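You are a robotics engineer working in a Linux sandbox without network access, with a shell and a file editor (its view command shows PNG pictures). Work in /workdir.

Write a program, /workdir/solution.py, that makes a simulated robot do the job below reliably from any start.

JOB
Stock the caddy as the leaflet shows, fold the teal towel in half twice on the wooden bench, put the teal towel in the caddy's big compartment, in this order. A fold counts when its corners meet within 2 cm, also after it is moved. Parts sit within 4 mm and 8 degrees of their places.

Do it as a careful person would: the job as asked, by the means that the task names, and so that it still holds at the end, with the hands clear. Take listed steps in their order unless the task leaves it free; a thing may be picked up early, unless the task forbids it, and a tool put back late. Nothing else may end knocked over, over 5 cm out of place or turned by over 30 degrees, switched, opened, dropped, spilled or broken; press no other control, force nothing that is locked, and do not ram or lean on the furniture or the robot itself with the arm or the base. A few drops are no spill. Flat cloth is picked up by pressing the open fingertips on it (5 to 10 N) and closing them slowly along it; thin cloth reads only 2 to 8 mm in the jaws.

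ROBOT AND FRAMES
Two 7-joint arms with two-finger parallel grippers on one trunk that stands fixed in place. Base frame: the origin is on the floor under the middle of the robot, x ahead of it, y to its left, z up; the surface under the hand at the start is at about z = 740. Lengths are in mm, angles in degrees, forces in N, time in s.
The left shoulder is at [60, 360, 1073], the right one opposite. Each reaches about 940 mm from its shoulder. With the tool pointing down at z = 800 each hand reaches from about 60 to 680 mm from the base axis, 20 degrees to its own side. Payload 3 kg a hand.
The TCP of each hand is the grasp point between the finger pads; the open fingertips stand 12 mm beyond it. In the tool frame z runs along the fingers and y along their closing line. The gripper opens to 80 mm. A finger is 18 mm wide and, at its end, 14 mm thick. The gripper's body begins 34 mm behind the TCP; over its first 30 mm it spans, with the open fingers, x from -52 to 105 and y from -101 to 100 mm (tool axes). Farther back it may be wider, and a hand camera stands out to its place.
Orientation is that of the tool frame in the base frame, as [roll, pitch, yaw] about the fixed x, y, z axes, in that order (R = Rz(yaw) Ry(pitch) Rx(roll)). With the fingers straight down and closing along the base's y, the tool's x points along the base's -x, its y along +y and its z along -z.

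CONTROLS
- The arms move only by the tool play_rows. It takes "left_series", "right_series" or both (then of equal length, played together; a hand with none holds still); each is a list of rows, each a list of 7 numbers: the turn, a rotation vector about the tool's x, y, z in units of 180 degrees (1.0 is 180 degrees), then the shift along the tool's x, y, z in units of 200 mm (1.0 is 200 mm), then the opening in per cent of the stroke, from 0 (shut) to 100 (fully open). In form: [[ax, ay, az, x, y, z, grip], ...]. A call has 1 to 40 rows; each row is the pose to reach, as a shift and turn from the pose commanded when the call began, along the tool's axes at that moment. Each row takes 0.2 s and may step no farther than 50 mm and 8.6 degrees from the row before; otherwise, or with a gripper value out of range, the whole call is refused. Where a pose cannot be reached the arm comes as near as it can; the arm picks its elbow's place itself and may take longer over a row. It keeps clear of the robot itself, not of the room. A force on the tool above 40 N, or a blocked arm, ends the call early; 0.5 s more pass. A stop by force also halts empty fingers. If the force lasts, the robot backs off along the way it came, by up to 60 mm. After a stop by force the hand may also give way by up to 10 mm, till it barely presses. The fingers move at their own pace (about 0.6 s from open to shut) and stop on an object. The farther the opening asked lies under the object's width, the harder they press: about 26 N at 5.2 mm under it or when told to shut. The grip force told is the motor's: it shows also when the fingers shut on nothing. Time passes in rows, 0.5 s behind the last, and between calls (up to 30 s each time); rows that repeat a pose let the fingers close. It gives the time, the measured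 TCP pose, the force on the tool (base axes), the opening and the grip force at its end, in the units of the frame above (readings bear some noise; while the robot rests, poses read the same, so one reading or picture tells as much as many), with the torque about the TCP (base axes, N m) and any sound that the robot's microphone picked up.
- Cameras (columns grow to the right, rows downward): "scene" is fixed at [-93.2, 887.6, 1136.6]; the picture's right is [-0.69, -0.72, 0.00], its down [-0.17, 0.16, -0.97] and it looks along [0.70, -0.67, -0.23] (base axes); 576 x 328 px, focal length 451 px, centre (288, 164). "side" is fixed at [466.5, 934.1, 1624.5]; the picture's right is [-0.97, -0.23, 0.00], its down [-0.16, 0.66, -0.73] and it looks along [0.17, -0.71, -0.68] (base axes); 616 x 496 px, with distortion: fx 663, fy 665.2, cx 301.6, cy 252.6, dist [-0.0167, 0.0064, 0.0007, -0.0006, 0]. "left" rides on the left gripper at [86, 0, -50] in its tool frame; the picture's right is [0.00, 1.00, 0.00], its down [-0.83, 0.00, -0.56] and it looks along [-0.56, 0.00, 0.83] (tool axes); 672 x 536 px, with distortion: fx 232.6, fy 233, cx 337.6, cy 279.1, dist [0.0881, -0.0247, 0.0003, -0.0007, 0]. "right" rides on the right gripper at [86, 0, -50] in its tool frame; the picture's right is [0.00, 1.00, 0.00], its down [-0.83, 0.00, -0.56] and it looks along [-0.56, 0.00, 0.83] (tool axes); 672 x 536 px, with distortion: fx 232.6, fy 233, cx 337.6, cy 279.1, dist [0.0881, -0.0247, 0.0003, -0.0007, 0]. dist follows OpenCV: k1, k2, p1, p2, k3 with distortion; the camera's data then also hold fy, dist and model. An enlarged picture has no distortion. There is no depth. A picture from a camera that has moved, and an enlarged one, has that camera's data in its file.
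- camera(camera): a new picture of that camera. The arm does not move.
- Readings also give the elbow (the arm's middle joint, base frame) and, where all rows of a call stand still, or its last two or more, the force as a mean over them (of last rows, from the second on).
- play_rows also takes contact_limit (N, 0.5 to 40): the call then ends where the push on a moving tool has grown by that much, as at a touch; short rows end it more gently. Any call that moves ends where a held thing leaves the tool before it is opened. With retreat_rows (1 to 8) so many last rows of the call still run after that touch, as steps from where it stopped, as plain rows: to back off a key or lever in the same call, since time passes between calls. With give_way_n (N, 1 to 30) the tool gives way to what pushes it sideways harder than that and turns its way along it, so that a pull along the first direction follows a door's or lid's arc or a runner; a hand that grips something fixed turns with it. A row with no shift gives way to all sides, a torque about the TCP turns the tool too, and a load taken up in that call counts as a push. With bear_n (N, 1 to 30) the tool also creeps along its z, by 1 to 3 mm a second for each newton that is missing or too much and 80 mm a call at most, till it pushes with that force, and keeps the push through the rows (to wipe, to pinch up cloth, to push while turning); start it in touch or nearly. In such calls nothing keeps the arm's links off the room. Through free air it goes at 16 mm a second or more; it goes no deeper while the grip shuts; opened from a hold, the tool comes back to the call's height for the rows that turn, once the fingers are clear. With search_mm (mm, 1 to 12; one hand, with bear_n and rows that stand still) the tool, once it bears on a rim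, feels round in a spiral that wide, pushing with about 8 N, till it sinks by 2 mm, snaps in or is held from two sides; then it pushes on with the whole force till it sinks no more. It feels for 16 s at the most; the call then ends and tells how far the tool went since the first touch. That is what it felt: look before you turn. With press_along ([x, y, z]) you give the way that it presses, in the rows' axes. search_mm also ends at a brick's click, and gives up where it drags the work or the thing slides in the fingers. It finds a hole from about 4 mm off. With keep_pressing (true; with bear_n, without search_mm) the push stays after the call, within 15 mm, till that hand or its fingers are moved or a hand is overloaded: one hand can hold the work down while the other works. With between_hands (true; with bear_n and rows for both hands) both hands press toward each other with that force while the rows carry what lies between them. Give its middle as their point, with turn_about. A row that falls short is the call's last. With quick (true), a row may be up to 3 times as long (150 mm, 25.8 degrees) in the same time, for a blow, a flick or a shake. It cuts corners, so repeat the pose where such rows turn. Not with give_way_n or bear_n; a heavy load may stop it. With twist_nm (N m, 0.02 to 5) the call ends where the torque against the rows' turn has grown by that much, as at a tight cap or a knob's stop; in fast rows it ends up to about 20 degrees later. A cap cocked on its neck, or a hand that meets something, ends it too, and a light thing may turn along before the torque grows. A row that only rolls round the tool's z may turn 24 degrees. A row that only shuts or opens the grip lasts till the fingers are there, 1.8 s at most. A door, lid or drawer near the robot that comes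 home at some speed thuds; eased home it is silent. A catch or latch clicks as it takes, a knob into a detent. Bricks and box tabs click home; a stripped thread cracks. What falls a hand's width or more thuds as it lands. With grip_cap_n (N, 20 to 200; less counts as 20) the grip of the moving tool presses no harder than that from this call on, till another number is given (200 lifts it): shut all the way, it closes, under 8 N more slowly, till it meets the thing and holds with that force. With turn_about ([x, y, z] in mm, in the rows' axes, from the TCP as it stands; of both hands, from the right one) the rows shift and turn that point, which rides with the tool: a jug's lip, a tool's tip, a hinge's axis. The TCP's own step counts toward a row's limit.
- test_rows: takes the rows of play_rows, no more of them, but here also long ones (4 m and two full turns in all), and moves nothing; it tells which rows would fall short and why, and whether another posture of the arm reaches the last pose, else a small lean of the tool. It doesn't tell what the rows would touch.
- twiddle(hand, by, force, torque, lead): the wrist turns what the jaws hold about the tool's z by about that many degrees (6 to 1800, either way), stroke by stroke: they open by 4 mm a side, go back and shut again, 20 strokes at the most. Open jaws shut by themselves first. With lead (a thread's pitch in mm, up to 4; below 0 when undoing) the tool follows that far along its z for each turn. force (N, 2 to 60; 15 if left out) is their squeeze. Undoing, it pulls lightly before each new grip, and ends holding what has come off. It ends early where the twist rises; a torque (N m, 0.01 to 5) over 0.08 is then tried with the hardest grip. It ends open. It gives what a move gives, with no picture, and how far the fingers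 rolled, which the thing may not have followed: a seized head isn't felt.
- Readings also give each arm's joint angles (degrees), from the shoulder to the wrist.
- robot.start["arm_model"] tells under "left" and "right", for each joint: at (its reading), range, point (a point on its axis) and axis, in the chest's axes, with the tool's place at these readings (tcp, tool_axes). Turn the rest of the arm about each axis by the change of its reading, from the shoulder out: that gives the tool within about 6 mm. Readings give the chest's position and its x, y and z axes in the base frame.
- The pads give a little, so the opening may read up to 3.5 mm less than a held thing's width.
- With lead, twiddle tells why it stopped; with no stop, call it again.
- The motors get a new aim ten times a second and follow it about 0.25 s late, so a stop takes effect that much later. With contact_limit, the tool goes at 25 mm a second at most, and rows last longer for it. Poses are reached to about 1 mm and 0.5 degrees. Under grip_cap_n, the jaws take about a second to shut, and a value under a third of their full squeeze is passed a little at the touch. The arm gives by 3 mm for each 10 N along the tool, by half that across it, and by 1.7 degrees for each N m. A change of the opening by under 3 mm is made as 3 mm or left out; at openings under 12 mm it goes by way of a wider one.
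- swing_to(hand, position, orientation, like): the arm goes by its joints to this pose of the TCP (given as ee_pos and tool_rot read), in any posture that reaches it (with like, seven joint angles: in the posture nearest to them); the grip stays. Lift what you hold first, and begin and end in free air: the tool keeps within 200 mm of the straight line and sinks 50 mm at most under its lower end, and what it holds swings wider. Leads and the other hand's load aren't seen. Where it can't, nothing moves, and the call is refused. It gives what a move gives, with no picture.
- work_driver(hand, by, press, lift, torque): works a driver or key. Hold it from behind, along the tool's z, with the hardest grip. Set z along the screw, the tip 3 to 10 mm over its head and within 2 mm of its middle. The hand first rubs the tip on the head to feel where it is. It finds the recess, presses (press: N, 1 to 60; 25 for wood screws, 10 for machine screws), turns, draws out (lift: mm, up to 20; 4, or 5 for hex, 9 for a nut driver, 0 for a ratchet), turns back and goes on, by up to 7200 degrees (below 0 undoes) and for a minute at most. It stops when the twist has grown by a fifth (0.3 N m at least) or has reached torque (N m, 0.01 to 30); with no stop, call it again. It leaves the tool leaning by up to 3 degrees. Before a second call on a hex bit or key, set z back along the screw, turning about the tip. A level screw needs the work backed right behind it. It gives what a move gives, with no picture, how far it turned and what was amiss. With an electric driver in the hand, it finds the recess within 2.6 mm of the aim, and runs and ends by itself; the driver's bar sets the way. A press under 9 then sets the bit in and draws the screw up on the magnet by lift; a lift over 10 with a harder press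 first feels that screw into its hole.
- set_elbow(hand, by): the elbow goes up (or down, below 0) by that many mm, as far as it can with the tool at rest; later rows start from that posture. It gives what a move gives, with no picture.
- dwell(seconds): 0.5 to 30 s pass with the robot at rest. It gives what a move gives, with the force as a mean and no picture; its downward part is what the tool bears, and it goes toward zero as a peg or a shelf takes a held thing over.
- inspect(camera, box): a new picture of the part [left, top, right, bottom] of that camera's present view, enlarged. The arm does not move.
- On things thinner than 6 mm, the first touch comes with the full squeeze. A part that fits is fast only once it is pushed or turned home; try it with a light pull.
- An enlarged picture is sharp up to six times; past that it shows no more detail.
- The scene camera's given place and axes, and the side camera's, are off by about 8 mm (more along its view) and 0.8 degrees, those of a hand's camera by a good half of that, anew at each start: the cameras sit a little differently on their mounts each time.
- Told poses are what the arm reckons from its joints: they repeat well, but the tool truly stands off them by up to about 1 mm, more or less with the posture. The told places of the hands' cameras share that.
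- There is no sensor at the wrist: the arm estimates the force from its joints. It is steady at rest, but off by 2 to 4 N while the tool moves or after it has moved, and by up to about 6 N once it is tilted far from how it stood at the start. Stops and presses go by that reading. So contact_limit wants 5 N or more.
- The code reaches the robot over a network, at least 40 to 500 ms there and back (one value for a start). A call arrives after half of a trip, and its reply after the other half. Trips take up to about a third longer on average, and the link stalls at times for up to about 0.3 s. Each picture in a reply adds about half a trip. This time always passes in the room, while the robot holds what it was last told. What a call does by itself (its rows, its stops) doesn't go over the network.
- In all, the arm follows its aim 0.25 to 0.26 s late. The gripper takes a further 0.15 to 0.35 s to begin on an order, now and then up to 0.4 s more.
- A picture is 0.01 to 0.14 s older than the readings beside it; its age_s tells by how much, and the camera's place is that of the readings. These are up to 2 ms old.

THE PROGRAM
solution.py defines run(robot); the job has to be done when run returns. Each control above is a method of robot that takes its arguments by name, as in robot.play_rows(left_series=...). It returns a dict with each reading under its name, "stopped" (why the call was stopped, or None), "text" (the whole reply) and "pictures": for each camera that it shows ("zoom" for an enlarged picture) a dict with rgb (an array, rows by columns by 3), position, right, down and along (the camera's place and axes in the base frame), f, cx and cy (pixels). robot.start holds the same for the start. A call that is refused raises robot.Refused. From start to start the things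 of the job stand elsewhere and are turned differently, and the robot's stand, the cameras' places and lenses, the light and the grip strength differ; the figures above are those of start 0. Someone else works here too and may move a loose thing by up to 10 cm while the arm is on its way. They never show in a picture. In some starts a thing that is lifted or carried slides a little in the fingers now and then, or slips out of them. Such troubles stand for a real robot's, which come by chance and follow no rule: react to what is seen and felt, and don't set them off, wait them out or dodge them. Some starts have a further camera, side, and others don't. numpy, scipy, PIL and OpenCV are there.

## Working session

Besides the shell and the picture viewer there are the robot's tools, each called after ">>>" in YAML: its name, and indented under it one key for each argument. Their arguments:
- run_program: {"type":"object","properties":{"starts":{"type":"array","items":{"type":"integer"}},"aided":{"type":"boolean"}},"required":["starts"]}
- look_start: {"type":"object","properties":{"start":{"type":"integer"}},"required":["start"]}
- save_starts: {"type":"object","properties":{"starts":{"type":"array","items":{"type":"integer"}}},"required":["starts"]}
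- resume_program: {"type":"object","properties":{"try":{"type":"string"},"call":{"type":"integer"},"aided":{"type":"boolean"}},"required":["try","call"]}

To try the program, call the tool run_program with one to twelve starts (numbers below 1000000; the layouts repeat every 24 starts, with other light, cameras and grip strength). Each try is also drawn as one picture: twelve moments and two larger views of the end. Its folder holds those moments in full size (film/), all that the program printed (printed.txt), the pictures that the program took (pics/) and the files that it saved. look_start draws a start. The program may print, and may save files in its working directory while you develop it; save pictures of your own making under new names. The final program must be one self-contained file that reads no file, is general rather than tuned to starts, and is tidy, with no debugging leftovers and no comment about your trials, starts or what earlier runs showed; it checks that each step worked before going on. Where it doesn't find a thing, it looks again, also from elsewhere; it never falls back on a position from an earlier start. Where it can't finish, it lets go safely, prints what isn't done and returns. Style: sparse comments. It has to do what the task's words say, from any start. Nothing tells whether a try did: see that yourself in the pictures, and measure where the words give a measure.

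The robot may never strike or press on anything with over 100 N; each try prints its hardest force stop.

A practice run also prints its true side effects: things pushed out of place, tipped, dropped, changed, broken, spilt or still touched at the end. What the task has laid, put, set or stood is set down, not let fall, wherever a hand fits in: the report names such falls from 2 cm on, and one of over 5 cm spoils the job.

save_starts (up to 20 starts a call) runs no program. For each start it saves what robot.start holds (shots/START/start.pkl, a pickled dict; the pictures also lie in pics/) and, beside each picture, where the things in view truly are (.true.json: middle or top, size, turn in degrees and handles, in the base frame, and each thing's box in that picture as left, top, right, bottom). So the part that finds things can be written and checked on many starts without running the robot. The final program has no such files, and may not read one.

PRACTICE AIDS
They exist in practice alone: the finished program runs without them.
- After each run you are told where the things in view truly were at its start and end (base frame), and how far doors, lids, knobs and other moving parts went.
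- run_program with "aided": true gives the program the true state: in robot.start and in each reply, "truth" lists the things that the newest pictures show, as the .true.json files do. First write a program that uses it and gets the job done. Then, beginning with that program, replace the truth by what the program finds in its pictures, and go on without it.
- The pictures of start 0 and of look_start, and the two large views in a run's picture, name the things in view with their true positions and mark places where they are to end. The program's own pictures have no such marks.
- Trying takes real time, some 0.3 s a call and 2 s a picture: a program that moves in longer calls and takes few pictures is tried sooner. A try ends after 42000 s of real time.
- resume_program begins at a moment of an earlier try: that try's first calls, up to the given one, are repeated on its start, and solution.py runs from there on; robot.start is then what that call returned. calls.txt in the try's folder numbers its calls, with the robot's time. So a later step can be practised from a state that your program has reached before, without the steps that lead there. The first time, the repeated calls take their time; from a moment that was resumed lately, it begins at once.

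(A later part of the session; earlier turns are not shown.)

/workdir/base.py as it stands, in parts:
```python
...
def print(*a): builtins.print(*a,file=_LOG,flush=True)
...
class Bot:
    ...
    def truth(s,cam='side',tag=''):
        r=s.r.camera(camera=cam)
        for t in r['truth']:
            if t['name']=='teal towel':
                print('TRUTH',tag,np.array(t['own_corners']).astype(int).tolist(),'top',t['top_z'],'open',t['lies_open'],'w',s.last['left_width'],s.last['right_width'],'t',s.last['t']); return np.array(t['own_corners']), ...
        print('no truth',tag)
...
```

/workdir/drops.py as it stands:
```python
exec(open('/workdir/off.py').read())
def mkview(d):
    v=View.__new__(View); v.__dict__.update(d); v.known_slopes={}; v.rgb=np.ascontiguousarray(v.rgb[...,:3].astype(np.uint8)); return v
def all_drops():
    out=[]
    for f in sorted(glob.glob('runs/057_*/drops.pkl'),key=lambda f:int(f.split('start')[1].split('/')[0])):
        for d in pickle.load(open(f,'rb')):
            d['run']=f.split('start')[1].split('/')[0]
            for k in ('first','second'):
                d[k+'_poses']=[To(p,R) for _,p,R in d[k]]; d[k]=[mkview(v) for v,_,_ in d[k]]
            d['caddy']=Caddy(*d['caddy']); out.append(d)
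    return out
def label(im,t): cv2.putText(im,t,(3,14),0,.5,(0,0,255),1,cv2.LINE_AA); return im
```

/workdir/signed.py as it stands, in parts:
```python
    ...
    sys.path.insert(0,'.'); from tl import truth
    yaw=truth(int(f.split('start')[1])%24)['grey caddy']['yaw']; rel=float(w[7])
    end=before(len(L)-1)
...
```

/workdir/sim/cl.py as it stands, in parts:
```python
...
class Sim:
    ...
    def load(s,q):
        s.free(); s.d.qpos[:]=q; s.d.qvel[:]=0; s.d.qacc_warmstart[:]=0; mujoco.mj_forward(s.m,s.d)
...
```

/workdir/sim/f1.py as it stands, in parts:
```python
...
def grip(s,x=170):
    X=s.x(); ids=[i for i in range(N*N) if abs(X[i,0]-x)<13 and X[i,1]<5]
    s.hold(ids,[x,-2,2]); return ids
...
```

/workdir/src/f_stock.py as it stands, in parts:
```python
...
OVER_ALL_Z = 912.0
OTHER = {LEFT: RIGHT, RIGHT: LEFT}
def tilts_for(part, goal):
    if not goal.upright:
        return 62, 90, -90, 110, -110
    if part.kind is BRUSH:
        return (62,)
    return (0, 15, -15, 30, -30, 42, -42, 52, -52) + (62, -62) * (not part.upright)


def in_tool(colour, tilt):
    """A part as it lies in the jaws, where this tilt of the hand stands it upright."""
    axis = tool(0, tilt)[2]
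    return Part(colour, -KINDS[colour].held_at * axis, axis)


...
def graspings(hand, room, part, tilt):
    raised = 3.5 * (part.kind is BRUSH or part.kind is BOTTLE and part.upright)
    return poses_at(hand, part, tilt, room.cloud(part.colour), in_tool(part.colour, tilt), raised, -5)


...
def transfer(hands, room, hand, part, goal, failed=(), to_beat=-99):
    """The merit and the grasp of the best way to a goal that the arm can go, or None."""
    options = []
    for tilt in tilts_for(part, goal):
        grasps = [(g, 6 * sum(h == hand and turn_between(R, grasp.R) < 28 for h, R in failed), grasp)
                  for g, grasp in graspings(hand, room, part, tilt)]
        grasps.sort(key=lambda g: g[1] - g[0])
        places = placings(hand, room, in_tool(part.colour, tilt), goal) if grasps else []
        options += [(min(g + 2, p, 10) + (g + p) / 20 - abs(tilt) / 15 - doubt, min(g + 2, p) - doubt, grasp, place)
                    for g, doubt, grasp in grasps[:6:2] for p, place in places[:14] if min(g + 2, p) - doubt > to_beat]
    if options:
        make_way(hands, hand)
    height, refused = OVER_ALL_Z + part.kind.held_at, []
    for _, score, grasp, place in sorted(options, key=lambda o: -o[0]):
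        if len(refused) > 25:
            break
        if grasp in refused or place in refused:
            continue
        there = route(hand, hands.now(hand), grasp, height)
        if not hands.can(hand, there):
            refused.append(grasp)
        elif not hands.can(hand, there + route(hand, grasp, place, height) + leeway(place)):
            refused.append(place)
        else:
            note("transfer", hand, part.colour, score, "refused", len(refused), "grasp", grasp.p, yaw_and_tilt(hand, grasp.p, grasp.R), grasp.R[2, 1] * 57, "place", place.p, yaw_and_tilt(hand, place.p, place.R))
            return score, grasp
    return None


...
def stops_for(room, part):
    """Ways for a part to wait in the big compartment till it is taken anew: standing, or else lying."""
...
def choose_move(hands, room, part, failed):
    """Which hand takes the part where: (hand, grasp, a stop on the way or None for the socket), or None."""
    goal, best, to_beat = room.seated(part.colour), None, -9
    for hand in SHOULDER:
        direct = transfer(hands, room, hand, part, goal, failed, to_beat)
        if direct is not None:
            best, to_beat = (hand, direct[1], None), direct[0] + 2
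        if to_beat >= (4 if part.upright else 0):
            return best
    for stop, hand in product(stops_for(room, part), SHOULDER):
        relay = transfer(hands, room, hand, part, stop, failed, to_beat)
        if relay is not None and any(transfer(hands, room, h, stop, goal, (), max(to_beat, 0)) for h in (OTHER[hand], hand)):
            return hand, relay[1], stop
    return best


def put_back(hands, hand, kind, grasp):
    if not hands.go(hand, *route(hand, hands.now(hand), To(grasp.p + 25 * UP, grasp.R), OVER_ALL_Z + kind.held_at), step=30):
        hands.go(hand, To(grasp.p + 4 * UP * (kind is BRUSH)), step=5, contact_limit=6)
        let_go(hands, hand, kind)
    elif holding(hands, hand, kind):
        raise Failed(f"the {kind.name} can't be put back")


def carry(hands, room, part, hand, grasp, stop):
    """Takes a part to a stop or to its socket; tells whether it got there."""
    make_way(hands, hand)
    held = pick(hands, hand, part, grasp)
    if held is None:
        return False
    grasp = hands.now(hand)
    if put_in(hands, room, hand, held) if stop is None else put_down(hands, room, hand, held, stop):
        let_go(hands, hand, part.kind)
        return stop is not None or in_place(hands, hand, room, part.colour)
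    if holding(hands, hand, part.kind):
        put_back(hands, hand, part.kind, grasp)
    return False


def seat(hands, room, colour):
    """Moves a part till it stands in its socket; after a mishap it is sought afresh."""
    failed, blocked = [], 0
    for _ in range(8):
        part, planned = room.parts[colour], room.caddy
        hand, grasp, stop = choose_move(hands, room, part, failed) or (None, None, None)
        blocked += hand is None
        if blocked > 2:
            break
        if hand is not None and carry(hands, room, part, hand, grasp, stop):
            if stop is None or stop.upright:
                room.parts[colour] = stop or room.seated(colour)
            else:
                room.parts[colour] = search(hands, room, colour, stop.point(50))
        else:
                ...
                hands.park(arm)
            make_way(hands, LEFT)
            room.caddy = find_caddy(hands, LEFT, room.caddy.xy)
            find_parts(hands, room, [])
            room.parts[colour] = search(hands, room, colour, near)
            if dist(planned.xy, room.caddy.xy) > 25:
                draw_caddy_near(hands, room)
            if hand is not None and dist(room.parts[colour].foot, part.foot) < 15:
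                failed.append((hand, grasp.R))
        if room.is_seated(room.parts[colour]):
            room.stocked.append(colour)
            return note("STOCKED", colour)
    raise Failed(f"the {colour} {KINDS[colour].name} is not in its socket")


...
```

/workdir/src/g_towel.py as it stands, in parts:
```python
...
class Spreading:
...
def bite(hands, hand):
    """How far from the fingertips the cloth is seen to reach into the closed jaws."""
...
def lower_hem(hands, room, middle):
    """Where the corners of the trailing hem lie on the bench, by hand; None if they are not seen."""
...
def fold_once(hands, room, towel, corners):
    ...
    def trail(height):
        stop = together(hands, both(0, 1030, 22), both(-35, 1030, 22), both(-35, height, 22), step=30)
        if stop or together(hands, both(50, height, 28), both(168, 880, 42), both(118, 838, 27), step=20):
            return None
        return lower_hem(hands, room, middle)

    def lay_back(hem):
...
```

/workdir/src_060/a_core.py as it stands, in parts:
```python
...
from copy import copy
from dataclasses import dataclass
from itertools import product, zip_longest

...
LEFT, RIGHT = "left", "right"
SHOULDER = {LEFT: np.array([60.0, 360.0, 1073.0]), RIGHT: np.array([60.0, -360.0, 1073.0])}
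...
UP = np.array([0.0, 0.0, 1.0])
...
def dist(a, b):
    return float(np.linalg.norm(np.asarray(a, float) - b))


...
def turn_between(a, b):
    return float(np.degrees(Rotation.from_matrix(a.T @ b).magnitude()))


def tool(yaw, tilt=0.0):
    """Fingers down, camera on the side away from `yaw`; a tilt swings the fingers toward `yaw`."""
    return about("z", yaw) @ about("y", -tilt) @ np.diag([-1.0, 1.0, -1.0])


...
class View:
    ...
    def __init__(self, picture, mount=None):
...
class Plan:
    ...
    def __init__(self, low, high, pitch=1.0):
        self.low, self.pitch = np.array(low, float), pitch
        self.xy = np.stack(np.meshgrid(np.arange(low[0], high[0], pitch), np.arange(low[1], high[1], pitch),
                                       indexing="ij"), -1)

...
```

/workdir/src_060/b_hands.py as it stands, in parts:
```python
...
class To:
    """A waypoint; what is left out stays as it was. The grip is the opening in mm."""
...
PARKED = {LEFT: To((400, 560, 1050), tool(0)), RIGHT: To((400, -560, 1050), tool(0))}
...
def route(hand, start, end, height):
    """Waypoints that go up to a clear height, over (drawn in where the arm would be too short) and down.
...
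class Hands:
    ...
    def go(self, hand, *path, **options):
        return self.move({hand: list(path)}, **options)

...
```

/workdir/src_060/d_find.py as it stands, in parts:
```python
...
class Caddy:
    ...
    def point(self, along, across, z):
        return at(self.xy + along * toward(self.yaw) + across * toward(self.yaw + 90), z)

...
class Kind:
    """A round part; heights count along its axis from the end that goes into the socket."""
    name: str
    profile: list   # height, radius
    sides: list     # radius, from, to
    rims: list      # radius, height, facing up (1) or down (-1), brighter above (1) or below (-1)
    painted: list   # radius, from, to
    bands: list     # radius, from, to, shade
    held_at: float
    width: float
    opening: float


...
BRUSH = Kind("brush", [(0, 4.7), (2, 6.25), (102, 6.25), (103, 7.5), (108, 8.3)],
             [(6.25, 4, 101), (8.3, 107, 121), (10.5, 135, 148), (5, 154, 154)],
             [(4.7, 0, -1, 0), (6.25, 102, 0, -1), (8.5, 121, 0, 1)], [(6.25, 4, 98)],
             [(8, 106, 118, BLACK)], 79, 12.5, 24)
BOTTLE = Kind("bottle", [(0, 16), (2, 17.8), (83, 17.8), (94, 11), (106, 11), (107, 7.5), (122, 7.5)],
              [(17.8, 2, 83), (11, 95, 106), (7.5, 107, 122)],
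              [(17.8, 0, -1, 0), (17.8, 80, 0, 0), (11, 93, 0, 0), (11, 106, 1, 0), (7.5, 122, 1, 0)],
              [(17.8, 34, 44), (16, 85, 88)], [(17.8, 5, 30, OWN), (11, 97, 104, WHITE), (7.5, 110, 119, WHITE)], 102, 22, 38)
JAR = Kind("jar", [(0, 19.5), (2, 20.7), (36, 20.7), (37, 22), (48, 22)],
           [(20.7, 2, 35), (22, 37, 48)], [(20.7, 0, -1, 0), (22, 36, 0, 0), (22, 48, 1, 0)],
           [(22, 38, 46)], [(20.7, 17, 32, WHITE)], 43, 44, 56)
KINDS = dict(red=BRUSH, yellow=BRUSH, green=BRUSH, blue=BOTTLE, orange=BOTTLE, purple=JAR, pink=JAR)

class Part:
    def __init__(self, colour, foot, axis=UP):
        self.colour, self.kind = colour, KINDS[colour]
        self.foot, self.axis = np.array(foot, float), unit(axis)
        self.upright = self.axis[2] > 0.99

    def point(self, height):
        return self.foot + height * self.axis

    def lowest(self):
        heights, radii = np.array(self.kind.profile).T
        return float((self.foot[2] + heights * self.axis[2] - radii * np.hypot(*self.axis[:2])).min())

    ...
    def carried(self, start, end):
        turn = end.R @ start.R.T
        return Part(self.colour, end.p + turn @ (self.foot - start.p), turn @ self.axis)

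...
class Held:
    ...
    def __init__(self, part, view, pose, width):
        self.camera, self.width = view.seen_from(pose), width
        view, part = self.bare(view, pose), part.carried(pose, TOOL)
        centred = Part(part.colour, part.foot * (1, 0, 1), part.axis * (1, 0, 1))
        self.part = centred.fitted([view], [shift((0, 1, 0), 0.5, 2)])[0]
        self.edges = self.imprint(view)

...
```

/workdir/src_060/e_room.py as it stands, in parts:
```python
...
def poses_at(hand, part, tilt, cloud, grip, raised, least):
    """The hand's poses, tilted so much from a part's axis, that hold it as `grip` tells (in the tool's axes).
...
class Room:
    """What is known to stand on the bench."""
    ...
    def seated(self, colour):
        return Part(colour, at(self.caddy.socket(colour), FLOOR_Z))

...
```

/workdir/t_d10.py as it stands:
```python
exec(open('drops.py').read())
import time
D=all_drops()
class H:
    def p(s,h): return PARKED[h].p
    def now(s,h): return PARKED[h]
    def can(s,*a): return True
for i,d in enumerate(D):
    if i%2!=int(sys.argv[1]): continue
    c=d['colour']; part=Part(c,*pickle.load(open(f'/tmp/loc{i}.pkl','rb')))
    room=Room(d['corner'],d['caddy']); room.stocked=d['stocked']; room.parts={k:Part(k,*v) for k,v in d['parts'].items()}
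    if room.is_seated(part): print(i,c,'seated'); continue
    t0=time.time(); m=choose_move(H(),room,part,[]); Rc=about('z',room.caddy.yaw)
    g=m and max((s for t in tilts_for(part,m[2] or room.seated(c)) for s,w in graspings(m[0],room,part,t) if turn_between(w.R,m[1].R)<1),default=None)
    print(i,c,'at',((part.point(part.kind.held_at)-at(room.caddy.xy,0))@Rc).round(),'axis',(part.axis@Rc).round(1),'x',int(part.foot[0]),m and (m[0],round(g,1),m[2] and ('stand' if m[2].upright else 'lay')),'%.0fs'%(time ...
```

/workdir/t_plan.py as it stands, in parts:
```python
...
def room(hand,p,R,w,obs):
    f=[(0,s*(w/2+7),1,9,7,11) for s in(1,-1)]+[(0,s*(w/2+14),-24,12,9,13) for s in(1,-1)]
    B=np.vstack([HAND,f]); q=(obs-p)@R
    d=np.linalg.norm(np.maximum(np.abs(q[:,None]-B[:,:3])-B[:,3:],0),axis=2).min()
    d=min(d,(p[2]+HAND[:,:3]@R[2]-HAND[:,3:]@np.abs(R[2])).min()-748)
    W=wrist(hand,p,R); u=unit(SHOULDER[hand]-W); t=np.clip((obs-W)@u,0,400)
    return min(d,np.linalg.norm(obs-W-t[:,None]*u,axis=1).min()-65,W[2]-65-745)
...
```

```bash
cd /workdir && grep -n "is BRUSH\|is not BRUSH\|is BOTTLE\|is JAR\|held_at" src/*.py | cut -c1-170; grep -n "located\|transfer\|MISSED\|holds\|STOCKED" runs/060_start112/log.txt | cut -c1-190 | head -30
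```

```text
src/d_find.py:214:    held_at: float
src/d_find.py:263:        pivot = self.point(height or self.kind.held_at)
src/d_find.py:285:        if bands is JAR.painted and unit(eye - self.foot) @ self.axis > 0.3:
src/d_find.py:395:    axes, z = ([at(toward(a), 0) for a in range(0, 360, 10)], BENCH_Z + 18) if kind is BRUSH else ([UP], FLOOR_Z - (kind is BOTTLE))
src/d_find.py:404:        for _ in range(1 if kind is BRUSH else 2):
src/d_find.py:424:    slopes = range(-90, 91, 15) if kind is JAR else (-30, -20, -10, 0, 10, 20, 30, 45, 60, 75, 90)
src/d_find.py:426:        for angle in np.linspace(0, 360, int(np.cos(slope) * (24 if kind is JAR else 40)) + 1, endpoint=False):
src/d_find.py:469:    if len(cells) and kind is not BRUSH:
src/e_room.py:47:    point, opening = part.point(part.kind.held_at), part.kind.opening
src/e_room.py:57:        p = point - R @ grip.point(part.kind.held_at)
src/f_stock.py:13:    if part.kind is BRUSH:
src/f_stock.py:21:    return Part(colour, -KINDS[colour].held_at * axis, axis)
src/f_stock.py:36:    raised = 3.5 * (part.kind is BRUSH or part.kind is BOTTLE and part.upright)
src/f_stock.py:51:        hands = (LEFT,) if KINDS[colour] is BRUSH else (LEFT, RIGHT)
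src/f_stock.py:76:    height, refused = OVER_ALL_Z + part.kind.held_at, []
src/f_stock.py:121:            if score > (3.1 if KINDS[colour] is BRUSH else 2.5):
src/f_stock.py:161:    hands.travel(hand, To(grasp.p + 80 * UP, grasp.R, kind.opening), OVER_ALL_Z + kind.held_at)
src/f_stock.py:167:    p = grasp.p + seen.point(kind.held_at) - part.point(kind.held_at)
src/f_stock.py:171:    centring = [To(p + 6 * up), *[To(grip=kind.width + 1)] * 3] * (kind is BRUSH)
src/f_stock.py:203:        path = [end] if short else route(hand, now, end, OVER_ALL_Z + part.kind.held_at)
src/f_stock.py:283:        if seen.likeness(view) > 0.25 and dist(seen.foot, seated.foot) < (9 if seen.kind is BRUSH else 4):
src/f_stock.py:291:    if part.kind is not BRUSH:
src/f_stock.py:317:    if not hands.go(hand, *route(hand, hands.now(hand), To(grasp.p + 25 * UP, grasp.R), OVER_ALL_Z + kind.held_at), step=30):
src/f_stock.py:318:        hands.go(hand, To(grasp.p + 4 * UP * (kind is BRUSH)), step=5, contact_limit=6)
14: 29  55.0 transfer left green 9.2 refused 0 grasp [654,325,762] [-0.4,-28] 0.0 place [761,85,833] [-57.4,62]
16: 34  71.5 holds 11.8 [-0.5,-0.1,-0.1]
31: 50 101.7 located green from [761,88] at [808,42,770] [3.6,-9.3,0.1] 40.0
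36: 58 127.2 located green from [826,-4] at [809,43,768] [3.6,-9.3,0.2] 36.1
37: 60 127.2 transfer left green -5.9 refused 0 grasp [837,-31,773] [-68.7,22.2] 17.6 place [701,-60,762] [0,20]
38: 63 142.0 transfer right green -5.4 refused 0 grasp [837,-31,773] [111,-1] -17.6 place [701,-60,757] [180,-0]
39: 65 142.0 transfer left green -5.9 refused 0 grasp [837,-31,773] [-68.7,22.2] 17.6 place [700,-58,759] [45,20]
40: 67 142.0 transfer left green 2.4 refused 0 grasp [700,-58,760] [45,-28] 0.0 place [761,84,833] [-57.5,62]
42: 72 154.9 holds 11.5 [-0.3,-0.1,-0.1]
57: 88 183.1 located green from [837,-31] at [817,47,768] [1.1,-9.9,0.2] 35.3
58: 91 197.7 transfer right green -4.7 refused 0 grasp [825,-31,773] [-83.7,-27.4] 8.9 place [761,85,833] [50.4,62]
61: 95 207.5 MISSED 23.7 [-2.1,-0.4,19.9]
74:112 242.1 located green from [823,-31] at [818,47,769] [1.1,-9.9,0.2] 36.3
75:115 256.6 transfer right green -5.5 refused 0 grasp [826,-31,774] [96.5,-1] -17.6 place [702,-60,757] [180,-0]
76:117 256.6 transfer right green -5.5 refused 0 grasp [826,-31,774] [96.5,-1] -17.6 place [701,-58,757] [225,-0]
77:119 256.6 transfer left green 1.8 refused 0 grasp [701,-58,760] [45,-28] 0.0 place [762,85,833] [-57.4,62]
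80:123 266.4 MISSED 24.1 [-6.3,-1.3,18.6]
94:141 306.4 located green from [820,-31] at [819,48,769] [1.1,-9.9,0.2] 35.5
109:157 343.7 located green from [819,48] at [819,48,768] [1.1,-9.9,0.2] 35.8
124:173 380.6 located green from [819,48] at [818,48,769] [1.1,-9.9,0.2] 35.9
```

```bash
cd /workdir && python3 - <<'EOF'
import re
p='src/a_core.py'; s=open(p).read()
s=s.replace("from dataclasses import dataclass\n","from dataclasses import dataclass, field, replace\n")
open(p,'w').write(s)

p='src/d_find.py'; s=open(p).read()
s=s.replace('''    bands: list     # radius, from, to, shade
    held_at: float
    width: float
    opening: float
''','''    bands: list     # radius, from, to, shade
    held_at: float = field(compare=False)
    width: float = field(compare=False)
    opening: float = field(compare=False)
''')
s=s.replace('''KINDS = dict(red=BRUSH''','''SPARE_HOLDS = [replace(BRUSH, held_at=52), replace(BRUSH, held_at=24), replace(BOTTLE, held_at=62, width=35.6, opening=48)]
KINDS = dict(red=BRUSH''')
s=s.replace('''    def __init__(self, colour, foot, axis=UP):
        self.colour, self.kind = colour, KINDS[colour]
''','''    def __init__(self, colour, foot, axis=UP, kind=None):
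        self.colour, self.kind = colour, kind or KINDS[colour]
''')
s=s.replace('''    def lowest(self):''','''    def holds(self):
        """The part with each place where it can be held."""
        spare = [kind for kind in SPARE_HOLDS if kind == self.kind and not self.upright]
        return [self] + [Part(self.colour, self.foot, self.axis, kind) for kind in spare]

    def lowest(self):''')
s=s.replace("end.p + turn @ (self.foot - start.p), turn @ self.axis)","end.p + turn @ (self.foot - start.p), turn @ self.axis, self.kind)")
s=s.replace("centred = Part(part.colour, part.foot * (1, 0, 1), part.axis * (1, 0, 1))","centred = Part(part.colour, part.foot * (1, 0, 1), part.axis * (1, 0, 1), part.kind)")
s=re.sub(r"is not (BRUSH|BOTTLE|JAR)\b(?!\.)",r"!= \1",s); s=re.sub(r" is (BRUSH|BOTTLE|JAR)\b(?!\.)",r" == \1",s)
open(p,'w').write(s)

p='src/e_room.py'; s=open(p).read()
s=s.replace("point, opening = part.point(part.kind.held_at), part.kind.opening","point, opening = part.point(grip.kind.held_at), grip.kind.opening")
s=s.replace("grip.point(part.kind.held_at)","grip.point(grip.kind.held_at)")
open(p,'w').write(s)

p='src/f_stock.py'; s=open(p).read()
s=re.sub(r"is not (BRUSH|BOTTLE|JAR)\b(?!\.)",r"!= \1",s); s=re.sub(r" is (BRUSH|BOTTLE|JAR)\b(?!\.)",r" == \1",s)
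s=s.replace('''def in_tool(colour, tilt):
    """A part as it lies in the jaws, where this tilt of the hand stands it upright."""
    axis = tool(0, tilt)[2]
    return Part(colour, -KINDS[colour].held_at * axis, axis)
''','''def in_tool(part, tilt):
    """A part as it lies in the jaws, where this tilt of the hand stands it upright."""
    axis = tool(0, tilt)[2]
    return Part(part.colour, -part.kind.held_at * axis, axis, part.kind)


def carrying_height(part):
    return OVER_ALL_Z + KINDS[part.colour].held_at
''')
s=s.replace("in_tool(part.colour, tilt)","in_tool(part, tilt)").replace("in_tool(colour, tilt)","in_tool(goal, tilt)")
s=s.replace("height, refused = OVER_ALL_Z + part.kind.held_at, []","height, refused = carrying_height(part), []")
s=s.replace("kind.opening), OVER_ALL_Z + kind.held_at)","kind.opening), carrying_height(part))")
s=s.replace("route(hand, now, end, OVER_ALL_Z + part.kind.held_at)","route(hand, now, end, carrying_height(part))")
s=s.replace('''def put_back(hands, hand, kind, grasp):
    if not hands.go(hand, *route(hand, hands.now(hand), To(grasp.p + 25 * UP, grasp.R), OVER_ALL_Z + kind.held_at), step=30):''','''def put_back(hands, hand, part, grasp):
    kind = part.kind
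    if not hands.go(hand, *route(hand, hands.now(hand), To(grasp.p + 25 * UP, grasp.R), carrying_height(part)), step=30):''')
s=s.replace("put_back(hands, hand, part.kind, grasp)","put_back(hands, hand, part, grasp)")
s=s.replace("6 * sum(h == hand and turn_between(R, grasp.R) < 28 for h, R in failed)","6 * sum(h == hand and turn_between(w.R, grasp.R) < 28 and dist(w.p, grasp.p) < 22 for h, w in failed)")
s=s.replace("failed.append((hand, grasp.R))","failed.append((hand, grasp))")
s=s.replace('''    """Which hand takes the part where: (hand, grasp, a stop on the way or None for the socket), or None."""
    goal, best, to_beat = room.seated(part.colour), None, -9
''','''    """The next move as (the part with its hold, hand, grasp, a stop on the way or None for the socket); the hand is None if there is none."""
    goal, best, to_beat = room.seated(part.colour), (part, None, None, None), -9
''')
s=s.replace("best, to_beat = (hand, direct[1], None), direct[0] + 2","best, to_beat = (part, hand, direct[1], None), direct[0] + 2")
s=s.replace('''    for stop, hand in product(stops_for(room, part), SHOULDER):
        relay = transfer(hands, room, hand, part, stop, failed, to_beat)
        if relay is not None and any(transfer(hands, room, h, stop, goal, (), max(to_beat, 0)) for h in (OTHER[hand], hand)):
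            return hand, relay[1], stop
    return best''','''    demands = [least for least in (4, 0, -4) if least > to_beat + 1] + [to_beat]
    for least, held, stop, hand in product(demands, part.holds(), stops_for(room, part), SHOULDER):
        relay = transfer(hands, room, hand, held, stop, failed, least)
        if relay is not None and any(transfer(hands, room, h, stop, goal, (), max(to_beat, 0)) for h in (OTHER[hand], hand)):
            return held, hand, relay[1], stop
    return best''')
s=s.replace('''        part, planned = room.parts[colour], room.caddy
        hand, grasp, stop = choose_move(hands, room, part, failed) or (None, None, None)
''','''        planned = room.caddy
        part, hand, grasp, stop = choose_move(hands, room, room.parts[colour], failed)
''')
open(p,'w').write(s)
EOF
cat vw.py | head -5; sed -i 's/m=choose_move(H(),room,part,\[\]);/part,*m=choose_move(H(),room,part,[]); m=m if m[0] else None;/; s/m and (m\[0\],round(g,1),/m and (m[0],part.kind.held_at,float(round(g,1)),/' t_d10.py; (python3 t_d10.py 0 > o0.txt 2>&1 &); python3 t_d10.py 1 > o1.txt 2>&1; sleep 30; cat o0.txt o1.txt | sort -n | cut -c1-130 | grep -v "seated\|axis \[ *-*0\. *-*0\. *1\.\]"
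```

```text
import glob,json,re,sys
exec("".join(open(f).read() for f in sorted(glob.glob('/workdir/src/*.py'))))
def load(png,mount=None):
    d=json.load(open(png[:-4]+'.json')); d['rgb']=cv2.imread(png)[:,:,::-1]; return View(d,mount)
def grid(ims,cols,out='pics/a.jpg'):
0 green at [-33. 131. 788.] axis [ 0.6  0.8 -0.3] x 829 ('left', 24, -3.7, 'lay') 4s
1 red at [-69.  31. 771.] axis [-0.1 -1.  -0.2] x 830 ('left', 79, 11.4, None) 0s
2 blue at [-166.  -32.  760.] axis [ 0. -1.  0.] x 831 ('left', 102, 1.2, None) 0s
3 pink at [-332.   58.  766.] axis [-0.4  0.9  0. ] x 834 ('left', 43, 11.1, 'lay') 2s
4 yellow at [ -57. -192.  768.] axis [0.2 0.9 0.3] x 610 ('left', 79, 14.0, None) 0s
5 pink at [118. -85. 792.] axis [ 0.3 -0.4  0.9] x 668 ('left', 43, 8.2, None) 2s
6 yellow at [269.  16. 760.] axis [-0.4 -0.9 -0.1] x 578 ('left', 79, 14.0, None) 0s
9 red at [ -22. -262.  759.] axis [-0.9  0.3 -0. ] x 573 ('left', 79, 7.6, None) 0s
10 green at [ -32. -299.  759.] axis [-0.9  0.3 -0. ] x 572 ('left', 79, 7.2, None) 0s
11 orange at [  80. -203.  760.] axis [ 1.  -0.3 -0. ] x 679 ('left', 102, 9.5, None) 1s
12 pink at [ -81. -166.  754.] axis [-0.2 -0.4 -0.9] x 738 ('left', 43, 4.1, 'lay') 15s
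13 green at [ 98. 330. 758.] axis [ 0.9 -0.4 -0. ] x 574 ('left', 79, 7.7, None) 0s
14 red at [-88.  19. 768.] axis [-0.5 -0.9 -0.2] x 628 ('left', 79, 7.6, None) 0s
16 purple at [122.  38. 786.] axis [0.5 0.7 0.5] x 798 ('left', 43, 1.6, None) 1s
17 red at [-157.  -71.  749.] axis [-0.  1.  0.] x 673 ('left', 79, 4.1, 'lay') 1s
23 pink at [383.  37. 766.] axis [1.  0.3 0.1] x 839 ('left', 43, 9.9, None) 1s
24 yellow at [-26. 117. 789.] axis [ 0.5  0.8 -0.3] x 789 ('left', 24, -2.9, 'lay') 4s
25 orange at [ 37. 199. 759.] axis [ 0.9 -0.3  0. ] x 917 None 3s
26 purple at [ 91.  30. 790.] axis [-0.5  0.3  0.8] x 741 ('left', 43, 5.7, None) 2s
28 green at [ 84. 132. 780.] axis [-0.5 -0.9  0.1] x 827 ('left', 79, 0.6, None) 0s
30 blue at [-74. 167. 758.] axis [-1. -0.  0.] x 735 ('left', 102, -1.8, None) 1s
33 red at [256. -12. 750.] axis [-0.6 -0.8  0. ] x 525 ('left', 79, 1.6, None) 0s
34 green at [-75.  12. 754.] axis [-0.7 -0.7  0. ] x 690 ('right', 79, 8.9, 'lay') 1s
35 orange at [121. -65. 774.] axis [-0.1 -1.  -0.1] x 635 ('left', 102, -3.9, None) 0s
36 pink at [  81. -111.  778.] axis [-1.   0.  -0.1] x 760 ('left', 43, 0.2, 'lay') 5s
37 purple at [202. -76. 763.] axis [0.9 0.5 0. ] x 725 ('left', 43, 12.5, None) 1s
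38 red at [-65. 161. 749.] axis [1.  0.2 0. ] x 946 None 4s
39 green at [ 22. -27. 753.] axis [0.6 0.8 0. ] x 684 ('left', 79, 0.6, None) 0s
41 yellow at [ 46. 223. 751.] axis [ 0.9  0.4 -0. ] x 888 None 4s
44 pink at [118. -66. 792.] axis [0.4 0.3 0.9] x 633 ('left', 43, 7.8, None) 2s
```

```bash
cd /workdir && cat > t_d11.py <<'EOF'
exec(open('drops.py').read())
D=all_drops()
class H:
    def p(s,h): return PARKED[h].p
    def now(s,h): return PARKED[h]
    def can(s,*a): return True
def report(tag,room,part0):
    for part in part0.holds():
        out=[]
        for hand in SHOULDER:
            for name,cloud in (('all',room.cloud(part.colour)),('free',np.array([[0,0,0.]])),('leaf',room.leaflet)):
                g=[(s,t) for t in (62,90,-90,110,-110,130,-130,45,-45) for s,w in poses_at(hand,part,t,cloud,in_tool(part,t),3.5,-30)]
                out.append('%s %s %s'%(hand[0],name,'%.1f@%d'%max(g) if g else '-'))
        print(tag,part.kind.held_at,part.point(part.kind.held_at).round(),' | '.join(out))
for i in (0,24,25,38,41,35,30):
    d=D[i]; c=d['colour']; part=Part(c,*pickle.load(open(f'/tmp/loc{i}.pkl','rb')))
    room=Room(d['corner'],d['caddy']); room.stocked=d['stocked']; room.parts={k:Part(k,*v) for k,v in d['parts'].items()}
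    report(i,room,part)
T=truth(112%24); print(T['grey caddy']['centre'],T['grey caddy']['yaw'])
room=Room(np.array([525.,-500]),Caddy(T['grey caddy']['centre'],T['grey caddy']['yaw']))
for p in (Part('green',(818,48,769),(1.1,-9.9,0.2)),Part('green',(809,43,768),(3.6,-9.3,0.2))):
    report(112,room,p); m=choose_move(H(),room,p,[]); print(m[0].kind.held_at,m[1],m[3] and m[3].axis)
EOF
python3 t_d11.py | cut -c1-170; grep -n "outlooks" runs/060_start112/log.txt
```

```text
0 79 [870.  33. 771.] l all -14.2@130 | l free -9.5@130 | l leaf -9.5@130 | r all - | r free - | r leaf -
0 52 [856.  54. 779.] l all -1.9@130 | l free 5.9@130 | l leaf 5.9@130 | r all - | r free - | r leaf -
0 24 [842.  77. 788.] l all 4.6@130 | l free 12.8@130 | l leaf 12.8@130 | r all - | r free - | r leaf -
24 79 [860. 154. 772.] l all -22.9@130 | l free 14.0@130 | l leaf 14.0@130 | r all - | r free - | r leaf -
24 52 [836. 163. 780.] l all -9.0@130 | l free 14.0@130 | l leaf 14.0@130 | r all - | r free - | r leaf -
24 24 [811. 173. 789.] l all -2.6@130 | l free 14.0@130 | l leaf 14.0@130 | r all - | r free - | r leaf -
25 102 [904. 128. 759.] l all - | l free - | l leaf - | r all - | r free - | r leaf -
25 62 [909. 167. 759.] l all - | l free - | l leaf - | r all - | r free - | r leaf -
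38 79 [919. 119. 749.] l all - | l free - | l leaf - | r all - | r free - | r leaf -
38 52 [928. 145. 749.] l all - | l free - | l leaf - | r all - | r free - | r leaf -
38 24 [938. 171. 749.] l all - | l free - | l leaf - | r all - | r free - | r leaf -
41 79 [930. 155. 751.] l all - | l free - | l leaf - | r all - | r free - | r leaf -
41 52 [916. 178. 752.] l all - | l free - | l leaf - | r all - | r free - | r leaf -
41 24 [901. 202. 752.] l all -20.5@130 | l free 0.5@-130 | l leaf -16.7@-130 | r all - | r free - | r leaf -
35 102 [724.  80. 774.] l all -2.1@-130 | l free 13.8@-130 | l leaf 13.8@-130 | r all -1.9@110 | r free 13.9@110 | r leaf 13.9@110
35 62 [689.  60. 778.] l all 5.3@-90 | l free 13.8@-130 | l leaf 13.8@-130 | r all 5.5@90 | r free 13.9@110 | r leaf 13.9@110
30 102 [635. 129. 758.] l all -1.8@-90 | l free 13.9@-130 | l leaf 13.9@-130 | r all -1.8@-90 | r free 13.7@-90 | r leaf 13.7@-90
30 62 [675. 136. 758.] l all -2.7@62 | l free 13.7@-90 | l leaf 13.7@-90 | r all -2.7@62 | r free 13.6@62 | r leaf 13.6@62
[730.0, -27.0, 762.0] 8.0
112 79 [827. -31. 771.] l all -10.4@-130 | l free -2.3@110 | l leaf -2.3@110 | r all -7.2@-90 | r free 4.5@62 | r leaf 4.5@62
112 52 [824.  -4. 770.] l all -6.1@-130 | l free 6.1@110 | l leaf 6.1@110 | r all -9.6@62 | r free 1.4@62 | r leaf 1.4@62
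112 24 [821.  24. 769.] l all -5.3@110 | l free 7.7@-130 | l leaf 7.7@-130 | r all -11.4@62 | r free -3.8@62 | r leaf -3.8@62
24 left [0.71 0.71 0.  ]
112 79 [838. -31. 770.] l all -5.3@-130 | l free -2.8@-130 | l leaf -2.8@-130 | r all -7.8@-90 | r free -3.0@-90 | r leaf -3.0@-90
112 52 [828.  -5. 769.] l all -3.6@-130 | l free 6.9@-130 | l leaf 6.9@-130 | r all -11.9@-90 | r free -4.0@-90 | r leaf -4.0@-90
112 24 [818.  21. 768.] l all -2.6@110 | l free 10.8@-130 | l leaf 10.8@-130 | r all -10.0@-90 | r free -5.8@-90 | r leaf -5.8@-90
24 left [0.71 0.71 0.  ]
13: 27  55.0 outlooks [6.2,6.3,6.4] pull 0
```

```bash
cd /workdir && sed -i 's/return 62, 90, -90, 110, -110/return 62, 90, -90, 110, -110, 130, -130/' src/f_stock.py && python3 - <<'EOF'
p='/workdir/src/g_towel.py'; s=open(p).read()
s=s.replace('''        return lower_hem(hands, room, middle)
''','''        bite(hands, LEFT), bite(hands, RIGHT)
        return lower_hem(hands, room, middle)
''')
open(p,'w').write(s)
EOF
./build.sh q19.py && cp -r src src_066
```

```text
(no output)
```

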